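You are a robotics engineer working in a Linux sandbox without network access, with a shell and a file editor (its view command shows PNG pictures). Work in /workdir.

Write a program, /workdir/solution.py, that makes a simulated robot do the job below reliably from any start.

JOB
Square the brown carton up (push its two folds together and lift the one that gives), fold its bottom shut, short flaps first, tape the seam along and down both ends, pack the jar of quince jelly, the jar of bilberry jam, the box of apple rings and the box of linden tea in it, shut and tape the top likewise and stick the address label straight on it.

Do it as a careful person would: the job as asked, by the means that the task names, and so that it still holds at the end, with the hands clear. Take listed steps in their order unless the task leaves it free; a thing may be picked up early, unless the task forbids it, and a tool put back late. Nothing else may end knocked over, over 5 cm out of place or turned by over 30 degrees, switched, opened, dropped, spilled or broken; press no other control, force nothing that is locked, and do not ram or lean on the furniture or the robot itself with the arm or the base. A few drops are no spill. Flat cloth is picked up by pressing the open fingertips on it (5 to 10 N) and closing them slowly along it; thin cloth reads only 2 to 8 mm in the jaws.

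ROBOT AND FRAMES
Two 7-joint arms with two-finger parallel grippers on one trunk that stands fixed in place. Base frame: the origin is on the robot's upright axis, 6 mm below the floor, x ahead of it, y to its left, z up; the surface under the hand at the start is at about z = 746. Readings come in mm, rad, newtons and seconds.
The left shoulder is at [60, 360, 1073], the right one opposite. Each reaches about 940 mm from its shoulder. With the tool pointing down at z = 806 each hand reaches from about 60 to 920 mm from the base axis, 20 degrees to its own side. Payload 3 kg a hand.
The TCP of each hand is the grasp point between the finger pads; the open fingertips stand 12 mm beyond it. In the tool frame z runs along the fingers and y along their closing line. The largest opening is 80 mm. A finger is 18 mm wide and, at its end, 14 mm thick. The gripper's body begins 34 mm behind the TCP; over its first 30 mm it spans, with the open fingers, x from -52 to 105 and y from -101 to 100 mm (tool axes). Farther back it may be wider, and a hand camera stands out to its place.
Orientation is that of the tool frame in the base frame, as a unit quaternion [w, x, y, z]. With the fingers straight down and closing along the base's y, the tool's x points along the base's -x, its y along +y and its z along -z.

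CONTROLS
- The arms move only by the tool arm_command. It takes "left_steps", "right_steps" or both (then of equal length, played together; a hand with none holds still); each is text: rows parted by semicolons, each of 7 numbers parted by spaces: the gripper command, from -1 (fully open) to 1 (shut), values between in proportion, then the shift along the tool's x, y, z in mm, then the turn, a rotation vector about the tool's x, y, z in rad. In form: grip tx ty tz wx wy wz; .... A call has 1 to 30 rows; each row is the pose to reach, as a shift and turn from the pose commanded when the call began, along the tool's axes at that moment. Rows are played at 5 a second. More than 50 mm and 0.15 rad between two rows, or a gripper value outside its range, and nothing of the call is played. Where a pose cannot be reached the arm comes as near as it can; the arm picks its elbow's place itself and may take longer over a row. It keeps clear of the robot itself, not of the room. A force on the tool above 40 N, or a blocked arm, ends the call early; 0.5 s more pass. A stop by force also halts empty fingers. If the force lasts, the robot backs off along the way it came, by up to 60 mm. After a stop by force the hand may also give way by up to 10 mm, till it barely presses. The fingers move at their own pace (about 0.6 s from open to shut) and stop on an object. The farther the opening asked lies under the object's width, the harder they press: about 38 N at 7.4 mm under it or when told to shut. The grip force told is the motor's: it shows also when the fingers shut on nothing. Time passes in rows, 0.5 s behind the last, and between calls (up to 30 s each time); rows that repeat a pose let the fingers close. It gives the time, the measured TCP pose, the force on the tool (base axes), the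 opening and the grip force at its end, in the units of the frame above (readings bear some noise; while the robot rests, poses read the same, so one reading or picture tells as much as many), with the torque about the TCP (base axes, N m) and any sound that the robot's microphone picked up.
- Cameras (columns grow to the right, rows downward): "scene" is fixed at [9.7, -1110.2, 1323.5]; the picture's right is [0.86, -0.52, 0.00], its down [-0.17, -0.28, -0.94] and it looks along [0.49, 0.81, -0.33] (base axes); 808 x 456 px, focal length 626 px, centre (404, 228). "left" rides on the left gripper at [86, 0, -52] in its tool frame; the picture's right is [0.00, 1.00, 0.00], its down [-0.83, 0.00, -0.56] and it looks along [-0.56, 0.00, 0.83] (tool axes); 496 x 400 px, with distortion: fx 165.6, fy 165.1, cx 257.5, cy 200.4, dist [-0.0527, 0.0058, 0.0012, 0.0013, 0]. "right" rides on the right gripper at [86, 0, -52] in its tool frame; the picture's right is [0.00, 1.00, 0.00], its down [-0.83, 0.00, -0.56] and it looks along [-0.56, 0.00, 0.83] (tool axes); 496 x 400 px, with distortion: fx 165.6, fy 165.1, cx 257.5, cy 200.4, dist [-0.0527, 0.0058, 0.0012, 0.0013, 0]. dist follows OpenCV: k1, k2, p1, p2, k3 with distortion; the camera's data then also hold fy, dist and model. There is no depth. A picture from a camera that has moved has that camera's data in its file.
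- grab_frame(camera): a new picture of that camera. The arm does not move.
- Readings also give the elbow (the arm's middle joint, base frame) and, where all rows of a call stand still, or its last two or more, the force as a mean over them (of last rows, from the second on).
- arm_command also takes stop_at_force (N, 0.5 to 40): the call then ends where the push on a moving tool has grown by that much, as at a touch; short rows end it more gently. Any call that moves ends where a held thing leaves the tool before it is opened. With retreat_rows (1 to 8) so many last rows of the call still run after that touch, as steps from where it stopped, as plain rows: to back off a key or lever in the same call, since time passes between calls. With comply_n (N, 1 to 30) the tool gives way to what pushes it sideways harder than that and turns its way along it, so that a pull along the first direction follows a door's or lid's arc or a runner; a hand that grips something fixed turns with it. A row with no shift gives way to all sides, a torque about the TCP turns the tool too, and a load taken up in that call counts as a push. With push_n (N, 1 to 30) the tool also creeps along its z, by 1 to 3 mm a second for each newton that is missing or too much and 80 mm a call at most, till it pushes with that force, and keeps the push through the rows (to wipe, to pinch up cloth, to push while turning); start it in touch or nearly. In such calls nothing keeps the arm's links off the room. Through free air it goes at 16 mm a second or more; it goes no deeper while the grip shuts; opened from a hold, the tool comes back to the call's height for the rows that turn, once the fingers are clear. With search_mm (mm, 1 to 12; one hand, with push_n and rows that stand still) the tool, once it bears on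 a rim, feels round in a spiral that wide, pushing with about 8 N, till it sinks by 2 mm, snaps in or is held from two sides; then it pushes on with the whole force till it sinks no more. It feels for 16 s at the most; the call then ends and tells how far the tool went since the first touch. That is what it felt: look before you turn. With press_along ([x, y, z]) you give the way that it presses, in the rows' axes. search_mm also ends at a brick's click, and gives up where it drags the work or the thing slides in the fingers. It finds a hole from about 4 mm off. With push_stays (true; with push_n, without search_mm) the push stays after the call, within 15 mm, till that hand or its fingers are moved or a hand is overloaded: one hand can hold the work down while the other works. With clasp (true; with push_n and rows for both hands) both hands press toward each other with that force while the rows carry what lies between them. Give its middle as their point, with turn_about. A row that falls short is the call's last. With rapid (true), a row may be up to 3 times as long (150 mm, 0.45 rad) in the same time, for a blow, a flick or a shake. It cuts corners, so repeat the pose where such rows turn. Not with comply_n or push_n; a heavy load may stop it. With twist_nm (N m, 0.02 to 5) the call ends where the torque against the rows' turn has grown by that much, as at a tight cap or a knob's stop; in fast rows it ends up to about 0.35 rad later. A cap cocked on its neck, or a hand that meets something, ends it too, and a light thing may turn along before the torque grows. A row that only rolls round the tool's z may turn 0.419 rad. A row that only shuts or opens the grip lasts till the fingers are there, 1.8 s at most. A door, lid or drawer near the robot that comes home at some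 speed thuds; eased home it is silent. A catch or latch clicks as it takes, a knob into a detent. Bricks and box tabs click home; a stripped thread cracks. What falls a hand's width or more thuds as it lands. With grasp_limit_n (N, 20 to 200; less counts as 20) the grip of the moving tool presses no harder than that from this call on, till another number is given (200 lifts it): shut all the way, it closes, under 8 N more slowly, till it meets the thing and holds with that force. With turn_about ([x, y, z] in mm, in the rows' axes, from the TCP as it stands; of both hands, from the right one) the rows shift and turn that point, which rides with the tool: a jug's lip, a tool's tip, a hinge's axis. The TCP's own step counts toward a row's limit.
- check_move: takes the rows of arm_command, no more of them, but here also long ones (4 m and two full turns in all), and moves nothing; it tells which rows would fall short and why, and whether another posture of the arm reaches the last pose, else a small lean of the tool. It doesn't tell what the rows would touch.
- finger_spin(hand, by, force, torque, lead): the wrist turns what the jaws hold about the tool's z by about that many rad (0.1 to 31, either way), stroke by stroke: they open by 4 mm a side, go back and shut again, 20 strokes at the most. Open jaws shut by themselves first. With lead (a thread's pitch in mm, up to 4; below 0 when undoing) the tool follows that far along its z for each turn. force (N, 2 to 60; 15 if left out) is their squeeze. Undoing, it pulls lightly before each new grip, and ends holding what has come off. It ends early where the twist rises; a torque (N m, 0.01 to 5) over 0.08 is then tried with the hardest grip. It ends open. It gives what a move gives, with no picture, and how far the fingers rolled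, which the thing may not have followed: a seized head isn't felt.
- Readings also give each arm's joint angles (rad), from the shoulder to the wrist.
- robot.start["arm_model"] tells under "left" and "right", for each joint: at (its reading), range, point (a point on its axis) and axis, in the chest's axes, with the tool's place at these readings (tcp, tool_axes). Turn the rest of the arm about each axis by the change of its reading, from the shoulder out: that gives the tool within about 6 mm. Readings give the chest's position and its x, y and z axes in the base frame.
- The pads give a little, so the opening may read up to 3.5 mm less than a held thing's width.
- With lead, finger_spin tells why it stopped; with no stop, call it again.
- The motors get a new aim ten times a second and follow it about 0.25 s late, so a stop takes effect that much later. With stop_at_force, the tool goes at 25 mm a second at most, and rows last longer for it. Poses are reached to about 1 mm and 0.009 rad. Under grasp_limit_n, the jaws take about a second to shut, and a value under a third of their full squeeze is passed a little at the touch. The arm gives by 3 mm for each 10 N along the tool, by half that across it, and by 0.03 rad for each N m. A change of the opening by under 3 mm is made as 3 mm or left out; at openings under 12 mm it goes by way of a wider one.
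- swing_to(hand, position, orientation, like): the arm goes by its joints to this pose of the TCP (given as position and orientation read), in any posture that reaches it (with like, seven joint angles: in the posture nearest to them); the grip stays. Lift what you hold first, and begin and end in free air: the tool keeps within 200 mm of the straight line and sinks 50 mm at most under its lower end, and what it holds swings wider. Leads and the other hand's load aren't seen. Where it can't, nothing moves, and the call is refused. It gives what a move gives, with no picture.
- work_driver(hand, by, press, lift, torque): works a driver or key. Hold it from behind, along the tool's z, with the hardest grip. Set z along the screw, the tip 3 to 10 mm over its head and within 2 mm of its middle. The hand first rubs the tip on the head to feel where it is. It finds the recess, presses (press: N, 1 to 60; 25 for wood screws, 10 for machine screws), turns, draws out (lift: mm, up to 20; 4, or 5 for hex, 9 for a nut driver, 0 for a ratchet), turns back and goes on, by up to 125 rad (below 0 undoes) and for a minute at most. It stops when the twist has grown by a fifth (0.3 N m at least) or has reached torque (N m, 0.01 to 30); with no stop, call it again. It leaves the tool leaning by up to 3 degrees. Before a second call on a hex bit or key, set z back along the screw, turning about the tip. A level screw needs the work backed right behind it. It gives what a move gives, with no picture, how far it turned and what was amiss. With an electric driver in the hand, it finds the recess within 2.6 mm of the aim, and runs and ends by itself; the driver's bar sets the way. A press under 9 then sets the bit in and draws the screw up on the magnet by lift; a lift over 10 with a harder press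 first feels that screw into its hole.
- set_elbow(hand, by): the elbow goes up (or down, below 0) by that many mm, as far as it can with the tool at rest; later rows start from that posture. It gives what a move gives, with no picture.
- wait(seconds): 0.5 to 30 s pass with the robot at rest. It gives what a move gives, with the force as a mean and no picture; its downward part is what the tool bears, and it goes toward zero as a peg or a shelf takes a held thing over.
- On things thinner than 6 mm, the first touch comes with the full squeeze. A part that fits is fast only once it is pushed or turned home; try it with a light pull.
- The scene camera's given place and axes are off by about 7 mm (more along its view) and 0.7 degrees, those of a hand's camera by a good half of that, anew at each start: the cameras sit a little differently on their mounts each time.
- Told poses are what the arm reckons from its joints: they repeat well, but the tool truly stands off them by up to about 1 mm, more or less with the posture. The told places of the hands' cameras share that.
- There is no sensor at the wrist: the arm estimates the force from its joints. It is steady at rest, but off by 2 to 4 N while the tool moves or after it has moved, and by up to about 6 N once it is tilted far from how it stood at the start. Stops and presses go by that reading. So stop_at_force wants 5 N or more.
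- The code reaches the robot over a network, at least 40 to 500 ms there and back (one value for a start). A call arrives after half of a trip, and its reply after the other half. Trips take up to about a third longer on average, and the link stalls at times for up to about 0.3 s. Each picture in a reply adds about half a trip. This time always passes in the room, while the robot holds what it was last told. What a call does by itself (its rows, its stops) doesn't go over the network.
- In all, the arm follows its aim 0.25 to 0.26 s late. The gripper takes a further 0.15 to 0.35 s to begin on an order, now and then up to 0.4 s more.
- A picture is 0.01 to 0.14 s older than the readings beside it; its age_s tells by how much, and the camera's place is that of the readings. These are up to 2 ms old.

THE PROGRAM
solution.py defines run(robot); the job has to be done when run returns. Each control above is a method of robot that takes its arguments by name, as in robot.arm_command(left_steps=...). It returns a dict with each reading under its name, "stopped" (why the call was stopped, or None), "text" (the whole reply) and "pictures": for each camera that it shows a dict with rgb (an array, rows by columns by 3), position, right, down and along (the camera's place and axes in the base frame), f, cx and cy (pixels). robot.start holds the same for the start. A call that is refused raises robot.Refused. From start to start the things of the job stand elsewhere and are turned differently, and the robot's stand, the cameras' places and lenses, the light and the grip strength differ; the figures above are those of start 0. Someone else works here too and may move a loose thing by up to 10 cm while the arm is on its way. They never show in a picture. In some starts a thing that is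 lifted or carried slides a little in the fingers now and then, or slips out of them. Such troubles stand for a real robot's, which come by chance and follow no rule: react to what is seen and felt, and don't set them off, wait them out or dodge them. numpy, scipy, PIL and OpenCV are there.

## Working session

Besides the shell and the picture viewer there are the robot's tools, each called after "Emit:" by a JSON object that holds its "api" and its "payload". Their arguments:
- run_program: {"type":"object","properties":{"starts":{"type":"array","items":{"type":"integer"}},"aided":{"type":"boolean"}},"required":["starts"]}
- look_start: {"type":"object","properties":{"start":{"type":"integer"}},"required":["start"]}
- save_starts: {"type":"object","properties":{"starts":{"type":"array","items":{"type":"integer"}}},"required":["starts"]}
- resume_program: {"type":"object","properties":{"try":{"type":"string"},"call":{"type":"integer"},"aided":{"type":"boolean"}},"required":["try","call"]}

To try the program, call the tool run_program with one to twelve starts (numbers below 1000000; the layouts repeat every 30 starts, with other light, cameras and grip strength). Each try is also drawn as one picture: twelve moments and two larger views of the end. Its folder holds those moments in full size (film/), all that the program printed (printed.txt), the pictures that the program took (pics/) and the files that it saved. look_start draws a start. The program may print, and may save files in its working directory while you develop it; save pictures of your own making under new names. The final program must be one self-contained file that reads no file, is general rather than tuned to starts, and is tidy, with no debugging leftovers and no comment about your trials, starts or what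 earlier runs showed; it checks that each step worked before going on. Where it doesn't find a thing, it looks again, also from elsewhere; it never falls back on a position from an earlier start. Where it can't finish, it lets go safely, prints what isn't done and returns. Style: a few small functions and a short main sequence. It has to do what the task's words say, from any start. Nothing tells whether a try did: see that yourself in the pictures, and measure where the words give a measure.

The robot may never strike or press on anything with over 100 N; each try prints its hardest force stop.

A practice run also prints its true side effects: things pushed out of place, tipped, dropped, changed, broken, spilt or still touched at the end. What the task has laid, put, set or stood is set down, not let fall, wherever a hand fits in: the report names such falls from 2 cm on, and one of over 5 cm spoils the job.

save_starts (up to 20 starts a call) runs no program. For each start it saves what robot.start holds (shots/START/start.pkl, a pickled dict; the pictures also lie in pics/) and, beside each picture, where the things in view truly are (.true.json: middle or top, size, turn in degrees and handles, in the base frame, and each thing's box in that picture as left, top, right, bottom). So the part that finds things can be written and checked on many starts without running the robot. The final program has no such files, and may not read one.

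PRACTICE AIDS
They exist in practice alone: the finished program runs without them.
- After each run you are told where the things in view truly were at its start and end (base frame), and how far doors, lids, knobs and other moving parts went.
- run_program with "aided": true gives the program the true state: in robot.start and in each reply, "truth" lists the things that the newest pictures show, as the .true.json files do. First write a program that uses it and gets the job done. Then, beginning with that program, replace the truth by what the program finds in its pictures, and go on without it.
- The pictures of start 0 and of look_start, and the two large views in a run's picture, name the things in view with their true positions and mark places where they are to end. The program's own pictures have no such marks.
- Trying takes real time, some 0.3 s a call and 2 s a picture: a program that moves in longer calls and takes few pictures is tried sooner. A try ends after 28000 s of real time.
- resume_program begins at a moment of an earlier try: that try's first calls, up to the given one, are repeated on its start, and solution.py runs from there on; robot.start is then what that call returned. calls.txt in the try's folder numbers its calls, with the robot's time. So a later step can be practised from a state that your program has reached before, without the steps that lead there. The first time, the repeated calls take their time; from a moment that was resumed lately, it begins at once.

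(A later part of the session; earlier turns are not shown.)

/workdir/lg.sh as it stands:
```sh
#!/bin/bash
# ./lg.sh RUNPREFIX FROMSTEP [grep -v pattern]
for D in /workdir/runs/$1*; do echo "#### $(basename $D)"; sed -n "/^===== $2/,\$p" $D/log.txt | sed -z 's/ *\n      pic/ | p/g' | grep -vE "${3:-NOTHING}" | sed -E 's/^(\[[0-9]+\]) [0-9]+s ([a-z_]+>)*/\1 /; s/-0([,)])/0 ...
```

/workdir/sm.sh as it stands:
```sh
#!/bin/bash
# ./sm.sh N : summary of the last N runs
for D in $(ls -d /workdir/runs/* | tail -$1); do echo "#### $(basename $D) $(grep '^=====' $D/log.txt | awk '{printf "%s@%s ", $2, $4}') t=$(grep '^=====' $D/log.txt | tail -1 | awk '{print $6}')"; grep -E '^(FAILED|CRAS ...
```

Emit:
{"api": "run_program", "payload": {"starts": [4,6,9,10,13,26,3,11], "aided": true}}

```text
start 4: the program ran to its end; ended at 716 s after 428 calls; force stops 0; side effects: none; picture: runs/067_start4/film.png
truly, at the start (base frame, mm): brown carton middle [398.0, 49.0, 734.0], turned -78.0 degrees; jar of quince jelly middle [387.0, 241.0, 764.0], turned 167.0 degrees; brown carton inside top [355.0, 40.0, 821.0], turned -78.0 degrees; jar of bilberry jam middle [532.0, -302.0, 764.0], turned -124.0 degrees; box of apple rings middle [408.0, -340.0, 753.0], turned -149.0 degrees; box of linden tea middle [516.0, 335.0, 751.0], turned 95.0 degrees; address label middle [673.0, 248.0, 808.0], turned -59.0 degrees; leaflet middle [762.0, -103.0, 865.0], turned -73.0 degrees; brown carton left top flap middle [479.0, 103.0, 741.0], turned to 0.0 degrees (shut 90.0, open 0.0); brown carton left wall middle [391.0, 84.0, 741.0], turned to 2.0 degrees (shut 90.0, open 0.0); brown carton right top flap middle [529.0, -132.0, 737.0], turned to -0.0 degrees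 (shut 90.0, open 0.0); brown carton back top flap middle [526.0, -97.0, 744.0], turned to 0.0 degrees (shut 90.0, open 0.0); brown carton front top flap middle [490.0, 69.0, 734.0], turned to 0.0 degrees (shut 90.0, open 0.0); label feeder middle [695.0, 261.0, 770.0], turned -59.0 degrees; brown carton right wall middle [442.0, -151.0, 737.0], turned to 2.0 degrees (shut 90.0, open 0.0); brown carton back wall middle [434.0, -117.0, 744.0], turned to 178.0 degrees (shut 90.0, open 0.0)
truly, at the end (base frame, mm): brown carton middle [447.0, 55.0, 869.0], turned 17.0 degrees; jar of quince jelly middle [640.0, 401.0, 764.0], turned 168.0 degrees; brown carton inside top [422.0, 138.0, 914.0], turned 17.0 degrees; jar of bilberry jam middle [600.0, -340.0, 764.0], turned -124.0 degrees; box of apple rings middle [719.0, -440.0, 753.0], turned -149.0 degrees; box of linden tea middle [516.0, 335.0, 751.0], turned 95.0 degrees; address label middle [673.0, 248.0, 808.0], turned -59.0 degrees; brown carton back bottom flap middle [413.0, 190.0, 946.0], turned to 52.0 degrees (shut 90.0, open 0.0); brown carton right bottom flap middle [500.0, 163.0, 917.0], turned to 88.9 degrees (shut 90.0, open 0.0); brown carton back wall middle [403.0, 223.0, 869.0], turned to 92.2 degrees (shut 90.0, open 0.0); brown carton front bottom flap middle [437.0, 87.0, 946.0], turned to 52.2 degrees (shut 90.0, open 0.0); brown carton left bottom flap middle [350.0, 115.0, 917.0], turned to 88.9 degrees (shut 90.0, open 0.0); brown carton back top flap middle [404.0, 222.0, 775.0], turned to 0.8 degrees (shut 90.0, open 0.0); brown carton left wall middle [309.0, 104.0, 869.0], turned to 87.8 degrees (shut 90.0, open 0.0); brown carton right top flap middle [542.0, 174.0, 779.0], turned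 to 0.0 degrees (shut 90.0, open 0.0); blue tape gun middle [503.0, -507.0, 762.0], turned 17.0 degrees
truly, parts that move: brown carton left top flap turns from 90 (shut) to 0 (open) degrees: 0 at the start, 0 to 0 on the way, -0 at the end; brown carton left wall turns from 90 (shut) to 0 (open) degrees: 2 at the start, 2 to 94.4 on the way, 87.8 at the end; brown carton right top flap turns from 90 (shut) to 0 (open) degrees: -0 at the start, -0 to -0 on the way, 0 at the end; brown carton back top flap turns from 90 (shut) to 0 (open) degrees: 0 at the start, -0.1 to 0.8 on the way, 0.8 at the end; brown carton front top flap turns from 90 (shut) to 0 (open) degrees: 0 at the start, 0 to 1.9 on the way, 0.2 at the end; brown carton right wall turns from 90 (shut) to 0 (open) degrees: 2 at the start, 2 to 94.4 on the way, 87.8 at the end; brown carton back wall turns from 90 (shut) to 0 (open) degrees: 178 at the start, 85.6 to 178 on the way, 92.2 at the end; brown carton right bottom flap turns from 90 (shut) to 0 (open) degrees: -0 at the start, -0.3 to 91.3 on the way, 88.9 at the end
FAILED tape_bottom

start 6: the program ran to its end; ended at 753 s after 458 calls; force stops 0; side effects: none; picture: runs/067_start6/film.png
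truly, at the start (base frame, mm): brown carton middle [584.0, 77.0, 741.0], turned -120.0 degrees; jar of quince jelly middle [439.0, 267.0, 770.0], turned 25.0 degrees; brown carton inside top [545.0, 99.0, 828.0], turned -120.0 degrees; jar of bilberry jam middle [546.0, -266.0, 770.0], turned -114.0 degrees; box of apple rings middle [431.0, -262.0, 759.0], turned 78.0 degrees; box of linden tea middle [645.0, 291.0, 757.0], turned 177.0 degrees; address label middle [730.0, 309.0, 814.0], turned -85.0 degrees; label feeder middle [756.0, 311.0, 777.0], turned -85.0 degrees; brown carton back top flap middle [580.0, -117.0, 751.0], turned to 0.0 degrees (shut 90.0, open 0.0); brown carton left bottom flap middle [523.0, 152.0, 748.0], turned to 0.0 degrees (shut 90.0, open 0.0); brown carton back wall middle [499.0, -70.0, 751.0], turned to 178.0 degrees (shut 90.0, open 0.0); brown carton front bottom flap middle [502.0, 124.0, 741.0], turned to 0.0 degrees (shut 90.0, open 0.0); brown carton left wall middle [601.0, 107.0, 748.0], turned to 2.0 degrees (shut 90.0, open 0.0); blue tape gun middle [613.0, -446.0, 768.0], turned 16.0 degrees; leaflet middle [887.0, -16.0, 872.0], turned -95.0 degrees; brown carton front top flap middle [665.0, 30.0, 741.0], turned to 0.0 degrees (shut 90.0, open 0.0)
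truly, at the end (base frame, mm): brown carton middle [523.0, 5.0, 876.0], turned 8.0 degrees; jar of quince jelly middle [601.0, 460.0, 770.0], turned 25.0 degrees; brown carton inside top [510.0, 91.0, 920.0], turned 8.0 degrees; jar of bilberry jam middle [721.0, -299.0, 770.0], turned -114.0 degrees; box of apple rings middle [400.0, -400.0, 759.0], turned 78.0 degrees; box of linden tea middle [760.0, 460.0, 757.0], turned 177.0 degrees; address label middle [730.0, 309.0, 814.0], turned -85.0 degrees; brown carton back bottom flap middle [508.0, 144.0, 953.0], turned to 51.8 degrees (shut 90.0, open 0.0); brown carton back wall middle [503.0, 178.0, 876.0], turned to 92.1 degrees (shut 90.0, open 0.0); brown carton left bottom flap middle [435.0, 79.0, 923.0], turned to 88.8 degrees (shut 90.0, open 0.0); brown carton right bottom flap middle [591.0, 105.0, 923.0], turned to 88.8 degrees (shut 90.0, open 0.0); brown carton front bottom flap middle [518.0, 39.0, 953.0], turned to 52.0 degrees (shut 90.0, open 0.0); brown carton left wall middle [392.0, 74.0, 876.0], turned to 87.9 degrees (shut 90.0, open 0.0); brown carton back top flap middle [503.0, 177.0, 782.0], turned to 1.4 degrees (shut 90.0, open 0.0); brown carton left top flap middle [392.0, 74.0, 786.0], turned to 0.0 degrees (shut 90.0, open 0.0); blue tape gun middle [613.0, -446.0, 768.0], turned 16.0 degrees
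truly, parts that move: brown carton back top flap turns from 90 (shut) to 0 (open) degrees: 0 at the start, 0 to 1.5 on the way, 1.4 at the end; brown carton left bottom flap turns from 90 (shut) to 0 (open) degrees: 0 at the start, 0 to 90 on the way, 88.8 at the end; brown carton back wall turns from 90 (shut) to 0 (open) degrees: 178 at the start, 84.9 to 178 on the way, 92.1 at the end; brown carton front bottom flap turns from 90 (shut) to 0 (open) degrees: 0 at the start, -2.5 to 90.3 on the way, 52 at the end; brown carton left wall turns from 90 (shut) to 0 (open) degrees: 2 at the start, 2 to 95.1 on the way, 87.9 at the end; brown carton front top flap turns from 90 (shut) to 0 (open) degrees: 0 at the start, 0 to 1.3 on the way, 0.2 at the end; brown carton left top flap turns from 90 (shut) to 0 (open) degrees: 0 at the start, 0 to 0 on the way, 0 at the end; brown carton right top flap turns from 90 (shut) to 0 (open) degrees: -0 at the start, -0 to -0 on the way, -0 at the end
FAILED tape_bottom

start 9: the program ran to its end; ended at 793 s after 435 calls; force stops 0; side effects: none; picture: runs/067_start9/film.png
truly, at the start (base frame, mm): brown carton middle [529.0, 36.0, 751.0], turned -102.0 degrees; jar of quince jelly middle [477.0, 304.0, 780.0], turned -99.0 degrees; brown carton inside top [485.0, 45.0, 838.0], turned -102.0 degrees; jar of bilberry jam middle [577.0, -345.0, 780.0], turned 135.0 degrees; box of apple rings middle [382.0, -324.0, 769.0], turned -116.0 degrees; box of linden tea middle [406.0, 286.0, 767.0], turned 172.0 degrees; address label middle [713.0, 178.0, 825.0], turned -92.0 degrees; brown carton back wall middle [494.0, -131.0, 761.0], turned to 178.0 degrees (shut 90.0, open 0.0); brown carton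 back top flap middle [586.0, -150.0, 761.0], turned to 0.0 degrees (shut 90.0, open 0.0); brown carton back bottom flap middle [402.0, -112.0, 761.0], turned to 0.0 degrees (shut 90.0, open 0.0); label feeder middle [739.0, 177.0, 787.0], turned -92.0 degrees; blue tape gun middle [496.0, -491.0, 778.0], turned 1.0 degrees; brown carton front top flap middle [621.0, 17.0, 751.0], turned to 0.0 degrees (shut 90.0, open 0.0); brown carton front bottom flap middle [437.0, 55.0, 751.0], turned to 0.0 degrees (shut 90.0, open 0.0); leaflet middle [834.0, -161.0, 882.0], turned -110.0 degrees; brown carton left wall middle [536.0, 70.0, 758.0], turned to 2.0 degrees (shut 90.0, open 0.0)
truly, at the end (base frame, mm): brown carton middle [516.0, -12.0, 886.0], turned 8.0 degrees; jar of quince jelly middle [619.0, 341.0, 781.0], turned -99.0 degrees; brown carton inside top [504.0, 74.0, 931.0], turned 8.0 degrees; jar of bilberry jam middle [662.0, -419.0, 781.0], turned 136.0 degrees; box of apple rings middle [740.0, -500.0, 769.0], turned -86.0 degrees; box of linden tea middle [739.0, 381.0, 767.0], turned -128.0 degrees; address label middle [713.0, 178.0, 825.0], turned -92.0 degrees; brown carton back bottom flap middle [504.0, 119.0, 937.0], turned to 90.1 degrees (shut 90.0, open 0.0); brown carton back wall middle [498.0, 161.0, 886.0], turned to 92.3 degrees (shut 90.0, open 0.0); brown carton left bottom flap middle [429.0, 63.0, 933.0], turned to 89.8 degrees (shut 90.0, open 0.0); brown carton right bottom flap middle [585.0, 87.0, 933.0], turned to 89.8 degrees (shut 90.0, open 0.0); brown carton front bottom flap middle [510.0, 31.0, 937.0], turned to 90.0 degrees (shut 90.0, open 0.0); brown carton left wall middle [387.0, 58.0, 886.0], turned to 87.7 degrees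 (shut 90.0, open 0.0); brown carton right wall middle [628.0, 92.0, 886.0], turned to 87.7 degrees (shut 90.0, open 0.0); brown carton back top flap middle [499.0, 160.0, 792.0], turned to 2.2 degrees (shut 90.0, open 0.0); blue tape gun middle [500.0, -489.0, 778.0], turned 1.0 degrees
truly, parts that move: brown carton back wall turns from 90 (shut) to 0 (open) degrees: 178 at the start, 85.4 to 178 on the way, 92.3 at the end; brown carton back top flap turns from 90 (shut) to 0 (open) degrees: 0 at the start, 0 to 2.2 on the way, 2.2 at the end; brown carton back bottom flap turns from 90 (shut) to 0 (open) degrees: 0 at the start, -1.5 to 90.3 on the way, 90.1 at the end; brown carton front top flap turns from 90 (shut) to 0 (open) degrees: 0 at the start, 0 to 1 on the way, 0.4 at the end; brown carton front bottom flap turns from 90 (shut) to 0 (open) degrees: 0 at the start, -2 to 90.3 on the way, 90 at the end; brown carton left wall turns from 90 (shut) to 0 (open) degrees: 2 at the start, 2 to 94.6 on the way, 87.7 at the end; brown carton left top flap turns from 90 (shut) to 0 (open) degrees: 0 at the start, 0 to 0 on the way, -0 at the end; brown carton left bottom flap turns from 90 (shut) to 0 (open) degrees: 0 at the start, 0 to 90 on the way, 89.8 at the end
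FAILED tape_bottom

start 10: the program ran to its end; ended at 799 s after 464 calls; force stops 0; side effects: none; picture: runs/067_start10/film.png
truly, at the start (base frame, mm): brown carton middle [577.0, -30.0, 743.0], turned -107.0 degrees; jar of quince jelly middle [412.0, 57.0, 772.0], turned -3.0 degrees; brown carton inside top [534.0, -18.0, 829.0], turned -107.0 degrees; jar of bilberry jam middle [666.0, -414.0, 772.0], turned -117.0 degrees; box of apple rings middle [519.0, -350.0, 761.0], turned 74.0 degrees; box of linden tea middle [611.0, 250.0, 759.0], turned 147.0 degrees; address label middle [738.0, 176.0, 816.0], turned -117.0 degrees; brown carton right wall middle [518.0, -227.0, 746.0], turned to 2.0 degrees (shut 90.0, open 0.0); brown carton back wall middle [528.0, -193.0, 752.0], turned to 178.0 degrees (shut 90.0, open 0.0); brown carton right top flap middle [604.0, -253.0, 746.0], turned to -0.0 degrees (shut 90.0, open 0.0); brown carton back top flap middle [618.0, -220.0, 752.0], turned to 0.0 degrees (shut 90.0, open 0.0); label feeder middle [761.0, 165.0, 778.0], turned -117.0 degrees; brown carton right bottom flap middle [432.0, -201.0, 746.0], turned to -0.0 degrees (shut 90.0, open 0.0); brown carton back bottom flap middle [438.0, -166.0, 752.0], turned to 0.0 degrees (shut 90.0, open 0.0); brown carton left wall middle [587.0, 3.0, 749.0], turned to 2.0 degrees (shut 90.0, open 0.0); brown carton left top flap middle [673.0, -23.0, 749.0], turned to 0.0 degrees (shut 90.0, open 0.0)
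truly, at the end (base frame, mm): brown carton middle [533.0, -41.0, 877.0], turned 5.0 degrees; jar of quince jelly middle [780.0, 320.0, 772.0], turned -3.0 degrees; brown carton inside top [525.0, 45.0, 922.0], turned 5.0 degrees; jar of bilberry jam middle [666.0, -414.0, 772.0], turned -117.0 degrees; box of apple rings middle [499.0, -480.0, 761.0], turned 95.0 degrees; box of linden tea middle [639.0, 340.0, 759.0], turned 117.0 degrees; address label middle [738.0, 176.0, 816.0], turned -117.0 degrees; brown carton back bottom flap middle [526.0, 99.0, 955.0], turned to 51.9 degrees (shut 90.0, open 0.0); brown carton back wall middle [523.0, 133.0, 877.0], turned to 92.0 degrees (shut 90.0, open 0.0); brown carton left bottom flap middle [450.0, 38.0, 925.0], turned to 88.8 degrees (shut 90.0, open 0.0); brown carton right bottom flap middle [606.0, 54.0, 925.0], turned to 88.8 degrees (shut 90.0, open 0.0); brown carton front bottom flap middle [530.0, -7.0, 954.0], turned to 52.0 degrees (shut 90.0, open 0.0); brown carton left wall middle [407.0, 35.0, 877.0], turned to 88.0 degrees (shut 90.0, open 0.0); brown carton back top flap middle [523.0, 132.0, 783.0], turned to 1.1 degrees (shut 90.0, open 0.0); brown carton left top flap middle [407.0, 35.0, 787.0], turned to 0.0 degrees (shut 90.0, open 0.0); brown carton front top flap middle [533.0, -41.0, 783.0], turned to -0.1 degrees (shut 90.0, open 0.0)
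truly, parts that move: brown carton right wall turns from 90 (shut) to 0 (open) degrees: 2 at the start, 2 to 94.7 on the way, 88 at the end; brown carton back wall turns from 90 (shut) to 0 (open) degrees: 178 at the start, 85.3 to 178 on the way, 92 at the end; brown carton right top flap turns from 90 (shut) to 0 (open) degrees: -0 at the start, -0 to -0 on the way, -0 at the end; brown carton back top flap turns from 90 (shut) to 0 (open) degrees: 0 at the start, 0 to 1.9 on the way, 1.1 at the end; brown carton right bottom flap turns from 90 (shut) to 0 (open) degrees: -0 at the start, -0 to 92.9 on the way, 88.8 at the end; brown carton back bottom flap turns from 90 (shut) to 0 (open) degrees: 0 at the start, -1.5 to 90.3 on the way, 51.9 at the end; brown carton left wall turns from 90 (shut) to 0 (open) degrees: 2 at the start, 2 to 94.7 on the way, 88 at the end; brown carton left top flap turns from 90 (shut) to 0 (open) degrees: 0 at the start, 0 to 0 on the way, 0 at the end
FAILED tape_bottom

start 13: the program ran to its end; ended at 990 s after 492 calls; force stops 0; side effects: none; picture: runs/067_start13/film.png
truly, at the start (base frame, mm): jar of quince jelly middle [479.0, 197.0, 773.0], turned -160.0 degrees; brown carton inside top [564.0, -68.0, 831.0], turned -110.0 degrees; jar of bilberry jam middle [368.0, -206.0, 773.0], turned 82.0 degrees; box of apple rings middle [437.0, -399.0, 762.0], turned 92.0 degrees; box of linden tea middle [599.0, 168.0, 760.0], turned 153.0 degrees; address label middle [742.0, 166.0, 817.0], turned -72.0 degrees; brown carton left bottom flap middle [534.0, -19.0, 751.0], turned to 0.0 degrees (shut 90.0, open 0.0); brown carton back wall middle [547.0, -243.0, 754.0], turned to 178.0 degrees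 (shut 90.0, open 0.0); brown carton back top flap middle [635.0, -275.0, 754.0], turned to 0.0 degrees (shut 90.0, open 0.0); brown carton right wall middle [535.0, -276.0, 747.0], turned to 2.0 degrees (shut 90.0, open 0.0); brown carton front bottom flap middle [518.0, -51.0, 744.0], turned to 0.0 degrees (shut 90.0, open 0.0); brown carton right top flap middle [620.0, -307.0, 747.0], turned to -0.0 degrees (shut 90.0, open 0.0); brown carton left wall middle [618.0, -50.0, 751.0], turned to 2.0 degrees (shut 90.0, open 0.0); brown carton back bottom flap middle [459.0, -210.0, 754.0], turned to 0.0 degrees (shut 90.0, open 0.0); brown carton right bottom flap middle [451.0, -245.0, 747.0], turned to -0.0 degrees (shut 90.0, open 0.0); label feeder middle [767.0, 174.0, 780.0], turned -72.0 degrees
truly, at the end (base frame, mm): brown carton middle [540.0, 4.0, 879.0], turned 8.0 degrees; jar of quince jelly middle [660.0, 300.0, 773.0], turned -160.0 degrees; brown carton inside top [528.0, 90.0, 923.0], turned 8.0 degrees; jar of bilberry jam middle [701.0, -480.0, 773.0], turned 82.0 degrees; box of apple rings middle [437.0, -399.0, 762.0], turned 92.0 degrees; box of linden tea middle [780.0, 341.0, 760.0], turned 163.0 degrees; address label middle [742.0, 166.0, 817.0], turned -72.0 degrees; brown carton back bottom flap middle [528.0, 134.0, 929.0], turned to 90.2 degrees (shut 90.0, open 0.0); brown carton back wall middle [522.0, 177.0, 879.0], turned to 92.3 degrees (shut 90.0, open 0.0); brown carton left bottom flap middle [453.0, 78.0, 926.0], turned to 89.9 degrees (shut 90.0, open 0.0); brown carton front bottom flap middle [534.0, 47.0, 929.0], turned to 90.1 degrees (shut 90.0, open 0.0); brown carton left wall middle [410.0, 73.0, 879.0], turned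 to 87.7 degrees (shut 90.0, open 0.0); brown carton back top flap middle [522.0, 176.0, 785.0], turned to 1.4 degrees (shut 90.0, open 0.0); brown carton left top flap middle [410.0, 73.0, 789.0], turned to -0.0 degrees (shut 90.0, open 0.0); brown carton front top flap middle [540.0, 4.0, 785.0], turned to -0.2 degrees (shut 90.0, open 0.0); blue tape gun middle [556.0, -567.0, 771.0], turned 8.0 degrees
truly, parts that move: brown carton left bottom flap turns from 90 (shut) to 0 (open) degrees: 0 at the start, 0 to 90 on the way, 89.9 at the end; brown carton back wall turns from 90 (shut) to 0 (open) degrees: 178 at the start, 85.4 to 178 on the way, 92.3 at the end; brown carton back top flap turns from 90 (shut) to 0 (open) degrees: 0 at the start, -0.5 to 2 on the way, 1.4 at the end; brown carton right wall turns from 90 (shut) to 0 (open) degrees: 2 at the start, 2 to 94.6 on the way, 87.7 at the end; brown carton front bottom flap turns from 90 (shut) to 0 (open) degrees: 0 at the start, -1.9 to 90.3 on the way, 90.1 at the end; brown carton right top flap turns from 90 (shut) to 0 (open) degrees: -0 at the start, -0 to -0 on the way, 0 at the end; brown carton left wall turns from 90 (shut) to 0 (open) degrees: 2 at the start, 2 to 94.6 on the way, 87.7 at the end; brown carton back bottom flap turns from 90 (shut) to 0 (open) degrees: 0 at the start, -1.5 to 90.3 on the way, 90.2 at the end
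FAILED tape_bottom

start 26: the program ran to its end; ended at 259 s after 125 calls; force stops 0; side effects: pressed on workroom east with the arm or base; picture: runs/067_start26/film.png
truly, at the start (base frame, mm): brown carton middle [434.0, 13.0, 745.0], turned -88.0 degrees; jar of quince jelly middle [273.0, 203.0, 775.0], turned -103.0 degrees; brown carton inside top [390.0, 11.0, 832.0], turned -88.0 degrees; jar of bilberry jam middle [502.0, -353.0, 775.0], turned -4.0 degrees; box of apple rings middle [337.0, -351.0, 764.0], turned -92.0 degrees; box of linden tea middle [331.0, 304.0, 762.0], turned 148.0 degrees; address label middle [561.0, 247.0, 819.0], turned -88.0 degrees; brown carton back top flap middle [534.0, -154.0, 755.0], turned to 0.0 degrees (shut 90.0, open 0.0); brown carton right top flap middle [531.0, -189.0, 748.0], turned to -0.0 degrees (shut 90.0, open 0.0); label feeder middle [587.0, 248.0, 781.0], turned -88.0 degrees; brown carton back wall middle [440.0, -157.0, 755.0], turned to 178.0 degrees (shut 90.0, open 0.0); brown carton right wall middle [441.0, -192.0, 748.0], turned to 2.0 degrees (shut 90.0, open 0.0); leaflet middle [828.0, -109.0, 876.0], turned -88.0 degrees; brown carton back bottom flap middle [346.0, -160.0, 755.0], turned to 0.0 degrees (shut 90.0, open 0.0); blue tape gun middle [485.0, -484.0, 773.0], turned 7.0 degrees; brown carton front top flap middle [528.0, 16.0, 745.0], turned to 0.0 degrees (shut 90.0, open 0.0)
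truly, at the end (base frame, mm): brown carton middle [431.0, 50.0, 745.0], turned -66.0 degrees; jar of quince jelly middle [533.0, 388.0, 775.0], turned -102.0 degrees; brown carton inside top [390.0, 32.0, 832.0], turned -66.0 degrees; jar of bilberry jam middle [701.0, -439.0, 775.0], turned -4.0 degrees; box of apple rings middle [337.0, -351.0, 764.0], turned -92.0 degrees; box of linden tea middle [400.0, 419.0, 762.0], turned 118.0 degrees; address label middle [561.0, 247.0, 819.0], turned -88.0 degrees; brown carton left bottom flap middle [329.0, 59.0, 794.0], turned to 0.0 degrees (shut 90.0, open 0.0); brown carton left wall middle [411.0, 95.0, 794.0], turned to 32.1 degrees (shut 90.0, open 0.0); brown carton left top flap middle [493.0, 131.0, 794.0], turned to 0.0 degrees (shut 90.0, open 0.0); brown carton front bottom flap middle [345.0, 13.0, 745.0], turned to 0.1 degrees (shut 90.0, open 0.0); brown carton back bottom flap middle [402.0, -119.0, 840.0], turned to 0.1 degrees (shut 90.0, open 0.0); brown carton back wall middle [488.0, -82.0, 840.0], turned to 147.9 degrees (shut 90.0, open 0.0); brown carton front top flap middle [517.0, 88.0, 745.0], turned to 0.0 degrees (shut 90.0, open 0.0); brown carton back top flap middle [574.0, -44.0, 840.0], turned to 0.1 degrees (shut 90.0, open 0.0); label feeder middle [587.0, 248.0, 781.0], turned -88.0 degrees
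truly, parts that move: brown carton back top flap turns from 90 (shut) to 0 (open) degrees: 0 at the start, 0 to 0.1 on the way, 0.1 at the end; brown carton right top flap turns from 90 (shut) to 0 (open) degrees: -0 at the start, -0 to -0 on the way, -0 at the end; brown carton back wall turns from 90 (shut) to 0 (open) degrees: 178 at the start, 85.1 to 178 on the way, 147.9 at the end; brown carton right wall turns from 90 (shut) to 0 (open) degrees: 2 at the start, 2 to 94.9 on the way, 32.1 at the end; brown carton back bottom flap turns from 90 (shut) to 0 (open) degrees: 0 at the start, 0 to 0.1 on the way, 0.1 at the end; brown carton front top flap turns from 90 (shut) to 0 (open) degrees: 0 at the start, 0 to 0 on the way, 0 at the end; brown carton left top flap turns from 90 (shut) to 0 (open) degrees: 0 at the start, 0 to 0 on the way, 0 at the end; brown carton left wall turns from 90 (shut) to 0 (open) degrees: 2 at the start, 2 to 94.9 on the way, 32.1 at the end
FAILED square_up

start 3: the program ran to its end; ended at 843 s after 413 calls; force stops 0; side effects: none; picture: runs/067_start3/film.png
truly, at the start (base frame, mm): brown carton middle [459.0, 113.0, 750.0], turned -50.0 degrees; jar of quince jelly middle [467.0, 343.0, 779.0], turned -24.0 degrees; brown carton inside top [424.0, 85.0, 836.0], turned -50.0 degrees; jar of bilberry jam middle [405.0, -140.0, 779.0], turned 23.0 degrees; box of apple rings middle [357.0, -263.0, 768.0], turned -89.0 degrees; box of linden tea middle [497.0, 453.0, 766.0], turned 68.0 degrees; address label middle [650.0, 348.0, 823.0], turned -81.0 degrees; brown carton back wall middle [568.0, -17.0, 759.0], turned to 178.0 degrees (shut 90.0, open 0.0); brown carton right bottom flap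 middle [521.0, -102.0, 753.0], turned to -0.0 degrees (shut 90.0, open 0.0); leaflet middle [838.0, -143.0, 880.0], turned -97.0 degrees; brown carton back bottom flap middle [496.0, -77.0, 759.0], turned to 0.0 degrees (shut 90.0, open 0.0); brown carton back top flap middle [640.0, 43.0, 759.0], turned to 0.0 degrees (shut 90.0, open 0.0); brown carton left top flap middle [505.0, 198.0, 756.0], turned to 0.0 degrees (shut 90.0, open 0.0); brown carton left wall middle [436.0, 140.0, 756.0], turned to 2.0 degrees (shut 90.0, open 0.0); brown carton front top flap middle [531.0, 174.0, 750.0], turned to 0.0 degrees (shut 90.0, open 0.0); label feeder middle [675.0, 352.0, 785.0], turned -81.0 degrees
truly, at the end (base frame, mm): brown carton middle [528.0, 19.0, 884.0], turned 10.0 degrees; jar of quince jelly middle [700.0, 200.0, 779.0], turned -24.0 degrees; brown carton inside top [512.0, 104.0, 929.0], turned 10.0 degrees; jar of bilberry jam middle [641.0, -419.0, 779.0], turned 23.0 degrees; box of apple rings middle [759.0, -479.0, 768.0], turned -89.0 degrees; box of linden tea middle [497.0, 453.0, 766.0], turned 68.0 degrees; address label middle [650.0, 348.0, 823.0], turned -81.0 degrees; brown carton back bottom flap middle [511.0, 149.0, 935.0], turned to 90.1 degrees (shut 90.0, open 0.0); brown carton back wall middle [503.0, 191.0, 884.0], turned to 92.3 degrees (shut 90.0, open 0.0); brown carton left bottom flap middle [439.0, 89.0, 931.0], turned to 89.8 degrees (shut 90.0, open 0.0); brown carton front bottom flap middle [520.0, 62.0, 935.0], turned to 90.1 degrees (shut 90.0, open 0.0); brown carton left wall middle [396.0, 83.0, 884.0], turned to 87.7 degrees (shut 90.0, open 0.0); brown carton back top flap middle [503.0, 190.0, 790.0],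 turned to 1.8 degrees (shut 90.0, open 0.0); blue tape gun middle [431.0, -412.0, 777.0], turned -7.0 degrees; brown carton left top flap middle [396.0, 83.0, 794.0], turned to 0.3 degrees (shut 90.0, open 0.0); label feeder middle [675.0, 352.0, 785.0], turned -81.0 degrees
truly, parts that move: brown carton back wall turns from 90 (shut) to 0 (open) degrees: 178 at the start, 87 to 178 on the way, 92.3 at the end; brown carton right bottom flap turns from 90 (shut) to 0 (open) degrees: -0 at the start, -0.1 to 93.9 on the way, 89.8 at the end; brown carton back bottom flap turns from 90 (shut) to 0 (open) degrees: 0 at the start, -1.5 to 90.3 on the way, 90.1 at the end; brown carton back top flap turns from 90 (shut) to 0 (open) degrees: 0 at the start, -0.1 to 2.1 on the way, 1.8 at the end; brown carton left top flap turns from 90 (shut) to 0 (open) degrees: 0 at the start, 0 to 0.3 on the way, 0.3 at the end; brown carton left wall turns from 90 (shut) to 0 (open) degrees: 2 at the start, 2 to 93 on the way, 87.7 at the end; brown carton front top flap turns from 90 (shut) to 0 (open) degrees: 0 at the start, 0 to 1.9 on the way, 0.4 at the end; brown carton right wall turns from 90 (shut) to 0 (open) degrees: 2 at the start, 2 to 93 on the way, 87.7 at the end
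FAILED tape_bottom

start 11: the program ran to its end; ended at 677 s after 427 calls; force stops 0; side effects: none; picture: runs/067_start11/film.png
truly, at the start (base frame, mm): brown carton middle [419.0, 82.0, 734.0], turned -72.0 degrees; jar of quince jelly middle [496.0, 444.0, 763.0], turned -140.0 degrees; brown carton inside top [377.0, 68.0, 820.0], turned -72.0 degrees; jar of bilberry jam middle [517.0, -237.0, 763.0], turned 124.0 degrees; box of apple rings middle [301.0, -245.0, 752.0], turned -163.0 degrees; box of linden tea middle [595.0, 205.0, 750.0], turned 125.0 degrees; address label middle [726.0, 256.0, 807.0], turned -112.0 degrees; leaflet middle [740.0, -95.0, 864.0], turned -93.0 degrees; brown carton left top flap middle [494.0, 144.0, 740.0], turned to 0.0 degrees (shut 90.0, open 0.0); brown carton right top flap middle [569.0, -84.0, 737.0], turned to -0.0 degrees (shut 90.0, open 0.0); brown carton back top flap middle [562.0, -50.0, 743.0], turned to 0.0 degrees (shut 90.0, open 0.0); brown carton front top flap middle [508.0, 112.0, 734.0], turned to 0.0 degrees (shut 90.0, open 0.0); brown carton right wall middle [483.0, -112.0, 737.0], turned to 2.0 degrees (shut 90.0, open 0.0); brown carton left wall middle [408.0, 116.0, 740.0], turned to 2.0 degrees (shut 90.0, open 0.0); brown carton back wall middle [472.0, -79.0, 743.0], turned to 178.0 degrees (shut 90.0, open 0.0); label feeder middle [750.0, 246.0, 769.0], turned -112.0 degrees
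truly, at the end (base frame, mm): brown carton middle [463.0, 58.0, 868.0], turned 17.0 degrees; jar of quince jelly middle [496.0, 444.0, 763.0], turned -140.0 degrees; brown carton inside top [437.0, 141.0, 913.0], turned 17.0 degrees; jar of bilberry jam middle [762.0, -439.0, 763.0], turned 124.0 degrees; box of apple rings middle [462.0, -521.0, 752.0], turned -163.0 degrees; box of linden tea middle [598.0, 360.0, 750.0], turned 95.0 degrees; address label middle [726.0, 256.0, 807.0], turned -112.0 degrees; brown carton back bottom flap middle [428.0, 194.0, 946.0], turned to 51.9 degrees (shut 90.0, open 0.0); brown carton right bottom flap middle [515.0, 167.0, 916.0], turned to 88.9 degrees (shut 90.0, open 0.0); brown carton back wall middle [418.0, 226.0, 868.0], turned to 92.2 degrees (shut 90.0, open 0.0); brown carton front bottom flap middle [453.0, 91.0, 945.0], turned to 52.1 degrees (shut 90.0, open 0.0); brown carton left bottom flap middle [366.0, 118.0, 916.0], turned to 88.9 degrees (shut 90.0, open 0.0); brown carton left wall middle [324.0, 107.0, 868.0], turned to 87.8 degrees (shut 90.0, open 0.0); brown carton back top flap middle [419.0, 225.0, 774.0], turned to 1.3 degrees (shut 90.0, open 0.0); blue tape gun middle [523.0, -404.0, 761.0], turned -4.0 degrees; brown carton left top flap middle [324.0, 107.0, 778.0], turned to -0.0 degrees (shut 90.0, open 0.0)
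truly, parts that move: brown carton left top flap turns from 90 (shut) to 0 (open) degrees: 0 at the start, 0 to 0 on the way, -0 at the end; brown carton right top flap turns from 90 (shut) to 0 (open) degrees: -0 at the start, -0 to -0 on the way, 0 at the end; brown carton back top flap turns from 90 (shut) to 0 (open) degrees: 0 at the start, 0 to 1.3 on the way, 1.3 at the end; brown carton front top flap turns from 90 (shut) to 0 (open) degrees: 0 at the start, -0.5 to 1.5 on the way, -0.5 at the end; brown carton right wall turns from 90 (shut) to 0 (open) degrees: 2 at the start, 2 to 94.7 on the way, 87.8 at the end; brown carton left wall turns from 90 (shut) to 0 (open) degrees: 2 at the start, 2 to 94.7 on the way, 87.8 at the end; brown carton back wall turns from 90 (shut) to 0 (open) degrees: 178 at the start, 85.3 to 178 on the way, 92.2 at the end; brown carton right bottom flap turns from 90 (shut) to 0 (open) degrees: -0 at the start, -0 to 92.2 on the way, 88.9 at the end
FAILED tape_bottom
```

```bash
cd /workdir; ./sm.sh 8
```

```text
#### 067_start10 survey@0 make_room@20 square_up@114 stand_up@147 fold_bottom@160 tape_bottom@193  t=381.7
 [414] in_place tape gun False (.21,.21) (553.0,-586.2,-11.4) true (554,-586,770,-12,0)
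 [425] in_place tape gun False (.21,.22) (552.8,-586.1,-11.4) true (554,-586,770,-12,0)
 [436] in_place tape gun False (.23,.21) (553.4,-586.1,-11.4) true (554,-586,770,-12,0)
 [447] in_place tape gun False (.23,.23) (552.7,-586.0,-11.4) true (554,-586,770,-12,0)
RETRY tape_bottom the tape gun could not be gripped
FAILED tape_bottom gave up
#### 067_start11 survey@0 make_room@20 square_up@77 stand_up@110 fold_bottom@123 tape_bottom@156  t=310.9
 [377] in_place tape gun False (.25,.25) (523.7,-403.4,-4.4) true (523,-404,761,-4,0)
 [388] in_place tape gun False (.23,.23) (524.9,-403.6,-4.5) true (523,-404,761,-4,0)
 [399] in_place tape gun False (.27,.27) (524.2,-403.6,-4.4) true (523,-404,761,-4,0)
 [410] in_place tape gun False (.24,.26) (524.7,-403.5,-4.5) true (523,-404,761,-4,0)
RETRY tape_bottom the tape gun could not be gripped
FAILED tape_bottom gave up
#### 067_start13 survey@0 make_room@20 square_up@113 stand_up@147 fold_bottom@160 tape_bottom@193  t=378.9
 [417] in_place tape gun False (.25,.25) (553.1,-570.4,7.3) true (553,-570,771,7,0)
 [428] in_place tape gun False (.25,.25) (552.9,-570.4,7.3) true (553,-570,771,7,0)
CHECK gun 0.496875 [ -0.9 -0. 30.1 141.6 -51.5 32.9] [ 0.1 0. 29.8] 35.0
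CHECK tape 0.41272483620851275
RETRY tape_bottom the tape does not cover the seam and both ends
FAILED tape_bottom gave up
#### 067_start26 survey@0 make_room@20 square_up@77  t=158.9
[117] travel:1413 L(334,146,995) e(0,0,0) F(0,-0,1) g44 R(512,-134,1092) e(0,0,0) F(3,-0,1) g80 E(38,563,1328) ## the left forearm leant on something, up to 75 N | stopped in row 2 (left hand): the arm was blocked (forearm on some
[118] travel:1004 L(334,146,1005) e(0,0,0) F(-0,2,-2) g44 R(512,-135,1092) e(0,0,0) F(2,0,1) g80 E(36,572,1320) ## the left forearm leant on something, up to 74 N | stopped in row 2 (left hand): the arm was blocked (forearm on som
RETRY square_up stopped in row 2 (left hand): the arm was blocked (forearm on something outside); the commanded pose is now the measured one
[119] grip:491 L(334,147,1004) e(0,0,0) F(0,1,0) g66 E(36,571,1321) ## the left forearm leant on something, up to 23 N | stopped in row 1 (left hand): the arm was blocked; the commanded pose is now the measured one
[122] travel:1413 L(334,147,1006) e(0,0,0) F(0,-0,0) g66 R(514,-143,1161) e(0,0,0) F(2,0,0) g80 E(28,566,1325) ## the left forearm leant on something, up to 58 N | stopped in row 2 (left hand): the arm was blocked (forearm on some
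FAILED square_up gave up
#### 067_start3 survey@0 make_room@20 square_up@77 stand_up@121 fold_bottom@134 tape_bottom@167  t=328.1
 [337] in_place tape gun False (.23,.18) (426.5,-412.6,-7.0) true (430,-412,777,-7,0)
 [348] in_place tape gun False (.26,.26) (428.2,-412.9,-7.1) true (430,-412,777,-7,0)
CHECK gun 0.503125 [ -1. -0. 28.6 141.5 -51.5 29.9] [-0.6 -0.1 29.6] 34.1
CHECK tape 0.4072688270771102
RETRY tape_bottom the tape does not cover the seam and both ends
FAILED tape_bottom gave up
#### 067_start4 survey@0 make_room@20 square_up@77 stand_up@111 fold_bottom@124 tape_bottom@157  t=318.9
 [378] in_place tape gun False (.22,.24) (504.6,-506.6,17.2) true (503,-507,762,17,0)
 [389] in_place tape gun False (.23,.23) (504.5,-506.4,17.3) true (503,-507,762,17,0)
 [400] in_place tape gun False (.23,.24) (504.1,-506.6,17.3) true (503,-507,762,17,0)
 [411] in_place tape gun False (.22,.24) (504.1,-506.4,17.1) true (503,-507,762,17,0)
RETRY tape_bottom the tape gun could not be gripped
FAILED tape_bottom gave up
#### 067_start6 survey@0 make_room@20 square_up@109 stand_up@141 fold_bottom@154 tape_bottom@187  t=370.5
 [408] in_place tape gun False (.23,.24) (613.5,-447.0,16.5) true (613,-446,768,16,0)
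 [419] in_place tape gun False (.25,.26) (613.8,-447.0,16.4) true (613,-446,768,16,0)
 [430] in_place tape gun False (.27,.27) (613.5,-447.4,16.5) true (613,-446,768,16,0)
 [441] in_place tape gun False (.27,.27) (613.3,-447.2,16.4) true (613,-446,768,16,0)
RETRY tape_bottom the tape gun could not be gripped
FAILED tape_bottom gave up
#### 067_start9 survey@0 make_room@20 square_up@96 stand_up@129 fold_bottom@142 tape_bottom@175  t=351.7
 [385] in_place tape gun False (.23,.25) (496.3,-489.9,1.8) true (500,-489,778,1,0)
 [396] in_place tape gun False (.27,.26) (500.5,-489.8,1.5) true (500,-489,778,1,0)
 [407] in_place tape gun False (.27,.26) (496.5,-489.7,1.8) true (500,-489,778,1,0)
 [418] in_place tape gun False (.25,.25) (500.8,-489.7,1.4) true (500,-489,778,1,0)
RETRY tape_bottom the tape gun could not be gripped
FAILED tape_bottom gave up
```

```bash
cd /workdir; W=260 ./lg.sh 067_start26 square_up | tail -32 | head -26; grep -n 'CHECK tape\|RETRY' runs/067_start{3,13,9}/log.txt | cut -c1-120; grep -h 'room' runs/067_start26/log.txt | tail -1
```

```text
RETRY square_up a pose was out of reach
[107] grip:491 L(334,154,962) g22 E(56,553,1337) 
[108] let_go:492 L(334,154,962) g22 E(56,553,1337) ## left hand out of reach, approached as far as the arm can: row 1 (row 1: the arm would meet the robot's body; short by 18.0 mm and 0.0 rad)
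 q [[1.21, -0.763, -0.902, 3.032, 2.035, 0.353, -1.478], [0.501, 0.089, -0.031, 2.368, 0.175, 0.684, -1.649]]
[109] grip:491 R(506,-122,929) g72 E(56,553,1337) 
[110] let_go:492 R(508,-129,995) e(-1,-1,-4) F(0,1,-1) g72 E(56,553,1337) 
[111] travel:1413 L(334,153,976) g22 R(508,-130,1007) g80 E(49,569,1323) ## the left forearm leant on something, up to 80 N | stopped in row 2 (left hand): the arm was blocked (forearm on something outside); the commanded pose is now the measured one
 q [[1.213, -0.841, -0.867, 3.032, 2.009, 0.262, -1.424], [0.483, -0.054, -0.035, 2.311, 0.138, 0.881, -1.623]]
[112] travel:1004 L(334,143,997) g22 R(508,-129,1024) g80 E(48,571,1322) ## the left forearm leant on something, up to 56 N | stopped in row 3 (left hand): the arm was blocked (forearm on something outside); the commanded pose is now the measured one
 q [[1.234, -0.867, -0.782, 3.007, 2.047, 0.204, -1.372], [0.48, -0.075, -0.033, 2.29, 0.133, 0.923, -1.616]]
RETRY square_up stopped in row 3 (left hand): the arm was blocked (forearm on something outside); the commanded pose is now the measured one
[113] grip:491 L(334,143,996) g44 E(48,572,1321) ## the left forearm leant on something, up to 32 N
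[113] grip:491 L(334,143,996) g44 E(48,572,1321) ## the left forearm leant on something, up to 32 N
[114] let_go:492 L(333,145,994) g44 E(48,572,1321) ## the left forearm leant on something, up to 71 N | stopped in row 2 (left hand): the arm was blocked; the commanded pose is now the measured one
 q [[1.236, -0.871, -0.778, 3.009, 2.026, 0.185, -1.356], [0.48, -0.073, -0.033, 2.29, 0.133, 0.923, -1.616]]
[115] grip:491 R(508,-129,1022) g80 E(48,572,1322) ## the left forearm leant on something, up to 26 N
[115] grip:491 R(508,-129,1022) g80 E(48,572,1322) ## the left forearm leant on something, up to 26 N
[116] let_go:492 R(511,-136,1092) e(3,-7,70) F(1,0,1) g80 E(48,572,1322) ## the left forearm leant on something, up to 25 N
[116] let_go:492 R(511,-136,1092) g80 E(48,572,1322) ## the left forearm leant on something, up to 25 N
[117] travel:1413 L(334,146,995) g44 R(512,-134,1092) g80 E(38,563,1328) ## the left forearm leant on something, up to 75 N | stopped in row 2 (left hand): the arm was blocked (forearm on something outside); the commanded pose is now the measured one
 q [[1.192, -0.85, -0.723, 3.021, 1.99, 0.211, -1.29], [0.468, -0.147, -0.038, 2.183, 0.115, 1.103, -1.604]]
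[118] travel:1004 L(334,146,1005) g44 R(512,-135,1092) g80 E(36,572,1320) ## the left forearm leant on something, up to 74 N | stopped in row 2 (left hand): the arm was blocked (forearm on something outside); the commanded pose is now the measured one
 q [[1.204, -0.892, -0.705, 3.019, 1.948, 0.157, -1.229], [0.468, -0.145, -0.037, 2.183, 0.115, 1.103, -1.604]]
RETRY square_up stopped in row 2 (left hand): the arm was blocked (forearm on something outside); the commanded pose is now the measured one
[119] grip:491 L(334,147,1004) g66 E(36,571,1321) ## the left forearm leant on something, up to 23 N | stopped in row 1 (left hand): the arm was blocked; the commanded pose is now the measured one
 q [[1.203, -0.887, -0.707, 3.018, 1.951, 0.166, -1.234], [0.468, -0.145, -0.037, 2.183, 0.115, 1.103, -1.604]]
runs/067_start3/log.txt:151:CHECK tape 0.9999996717973477
runs/067_start3/log.txt:152:CHECK tape 0.9999998276126525
runs/067_start3/log.txt:153:CHECK tape 0.349184609741334
runs/067_start3/log.txt:154:RETRY tape_bottom the tape does not cover the seam and both ends
runs/067_start3/log.txt:197:CHECK tape 0.9999996740820393
runs/067_start3/log.txt:198:CHECK tape 0.999999828789604
runs/067_start3/log.txt:199:CHECK tape 0.3758702314351359
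runs/067_start3/log.txt:200:RETRY tape_bottom the tape does not cover the seam and both ends
runs/067_start3/log.txt:266:CHECK tape 0.999999671749269
runs/067_start3/log.txt:267:CHECK tape 0.9999998277409113
runs/067_start3/log.txt:268:CHECK tape 0.4072688270771102
runs/067_start3/log.txt:269:RETRY tape_bottom the tape does not cover the seam and both ends
runs/067_start13/log.txt:187:CHECK tape 0.9999996640724739
runs/067_start13/log.txt:188:CHECK tape 0.9999998212993125
runs/067_start13/log.txt:189:CHECK tape 0.346615824641072
runs/067_start13/log.txt:190:RETRY tape_bottom the tape does not cover the seam and both ends
runs/067_start13/log.txt:234:CHECK tape 0.9999996663665004
runs/067_start13/log.txt:235:CHECK tape 0.9999998225992731
runs/067_start13/log.txt:236:CHECK tape 0.41754395559223684
runs/067_start13/log.txt:237:RETRY tape_bottom the tape does not cover the seam and both ends
runs/067_start13/log.txt:309:CHECK tape 0.9999996655785783
runs/067_start13/log.txt:310:CHECK tape 0.9999998219573274
runs/067_start13/log.txt:311:CHECK tape 0.41272483620851275
runs/067_start13/log.txt:312:RETRY tape_bottom the tape does not cover the seam and both ends
runs/067_start9/log.txt:162:CHECK tape 0.9999996325988895
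runs/067_start9/log.txt:163:CHECK tape 0.9999998095768331
runs/067_start9/log.txt:164:CHECK tape 0.43274433762011905
runs/067_start9/log.txt:165:RETRY tape_bottom the tape does not cover the seam and both ends
runs/067_start9/log.txt:215:RETRY tape_bottom the tape gun could not be gripped
runs/067_start9/log.txt:265:RETRY tape_bottom the tape gun could not be gripped
squaring(455.0,-5.0,24.0) room 26 folding(440.0,-60.0,0.0) room 15 taping(513.4,62.8,97.0) room 23
```

```bash
cd /workdir; ls runs/067_start3/pics | tail -16 | tr '\n' ' '; cat show.py
```

```text
412_left.json 412_left.png 443_left.json 443_left.png 444_right.json 444_right.png 446_left.json 446_left.png 448_left.json 448_left.png 458_scene.json 458_scene.png 459_left.json 459_left.png 460_right.json 460_right.png #!/usr/bin/env python3
"""show.py [run-index-from-end] cols scale pattern...   montage of pictures of a run"""
import sys,glob,cv2,numpy as np,os
runs=sorted(glob.glob('/workdir/runs/*'),key=lambda r:int(os.path.basename(r).split('_')[0]))
a=sys.argv[1]
D=runs[int(a)] if a.startswith('-') else [r for r in runs if (os.path.basename(r)==a if '_' in a else int(os.path.basename(r).split('_')[0])==int(a))][0]
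cols=int(sys.argv[2]); H=int(sys.argv[3])
allf=sorted(glob.glob(D+'/pics/*.png'),key=lambda f:int(os.path.basename(f).split('_')[0]))
fs=[]
for p in sys.argv[4:]:
    if ':' in p and p.split(':')[0] in('scene','left','right','all'):
        c,*sl=p.split(':'); l=[f for f in allf if (c=='all' or c in os.path.basename(f)) and '/000_' not in f]
        fs+= [l[int(i)] for i in sl[0].split(',') if -len(l)<=int(i)<len(l)] if len(sl)==1 else l[slice(*[int(x) if x else None for x in sl])]
    else: fs+=sorted(glob.glob(D+'/pics/'+p+'*.png')) or sorted(glob.glob(D+'/'+p+'*.[pj][np]g'))
ims=[]
crop=os.environ.get('CROP')
for f in fs:
    im=cv2.imread(f)
    if crop and ('scene' in f or os.environ.get('ALL')):
        x0,y0,x1,y1=map(int,crop.split(','));im=im[y0:y1,x0:x1]
    s=H/im.shape[0]
    im=cv2.resize(im,(round(im.shape[1]*s),H),interpolation=cv2.INTER_AREA if s<1 else cv2.INTER_CUBIC)
    im=(255*(im/255.)**float(os.environ.get('G',0.75))).astype('u1')
    cv2.putText(im,os.path.basename(f)[:-4],(5,15),0,0.5,(0,0,255),1); ims.append(im)
rows=[np.hstack(ims[i:i+cols]) for i in range(0,len(ims),cols)]
W=max(r.shape[1] for r in rows)
cv2.imwrite('/workdir/tmp/m.png',np.vstack([np.pad(r,((0,0),(0,W-r.shape[1]),(0,0))) for r in rows]))
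```

```bash
cd /workdir; rm -f tmp/m.png; ./show.py 067_start3 2 400 446_left 448_left; W=230 ./lg.sh 067_start26 square_up | grep -B9 -m1 RETRY
```

```text
[97] travel:1028 L(399,128,888) g50 R(581,-290,887) g50 
 [99] see carton True (.61,.61) (489.5,-86.2,23.7) true w=2 flat(488.2,-82.9,23.0)
[100] square_up:1030 L(398,123,770) g50 R(581,-294,770) g50 
[101] square_up:1031 L(398,123,758) e(1,0,2) F(0,0,6) g50 R(581,-294,757) e(0,0,2) F(1,2,4) g50 
[102] square_up:1037 L(403,111,758) e(-2,4,0) F(-5,13,1) g50 R(575,-282,783) e(2,-5,1) F(6,-10,-1) g50 
[104] square_up:1040 L(399,119,768) g50 R(506,-122,929) e(1,0,4) F(1,-2,9) g50 
[105] square_up:1042 L(393,132,771) g50 
[106] square_up:1044 L(334,154,962) g0 E(57,552,1337) ## left hand out of reach, approached as far as the arm can: row 15 (row 15: the arm would meet the robot's body; short by 9.0 mm and 0.157 rad)
 q [[1.211, -0.763, -0.899, 3.03, 2.039, 0.346, -1.48], [0.501, 0.089, -0.031, 2.368, 0.175, 0.684, -1.649]]
RETRY square_up a pose was out of reach
```

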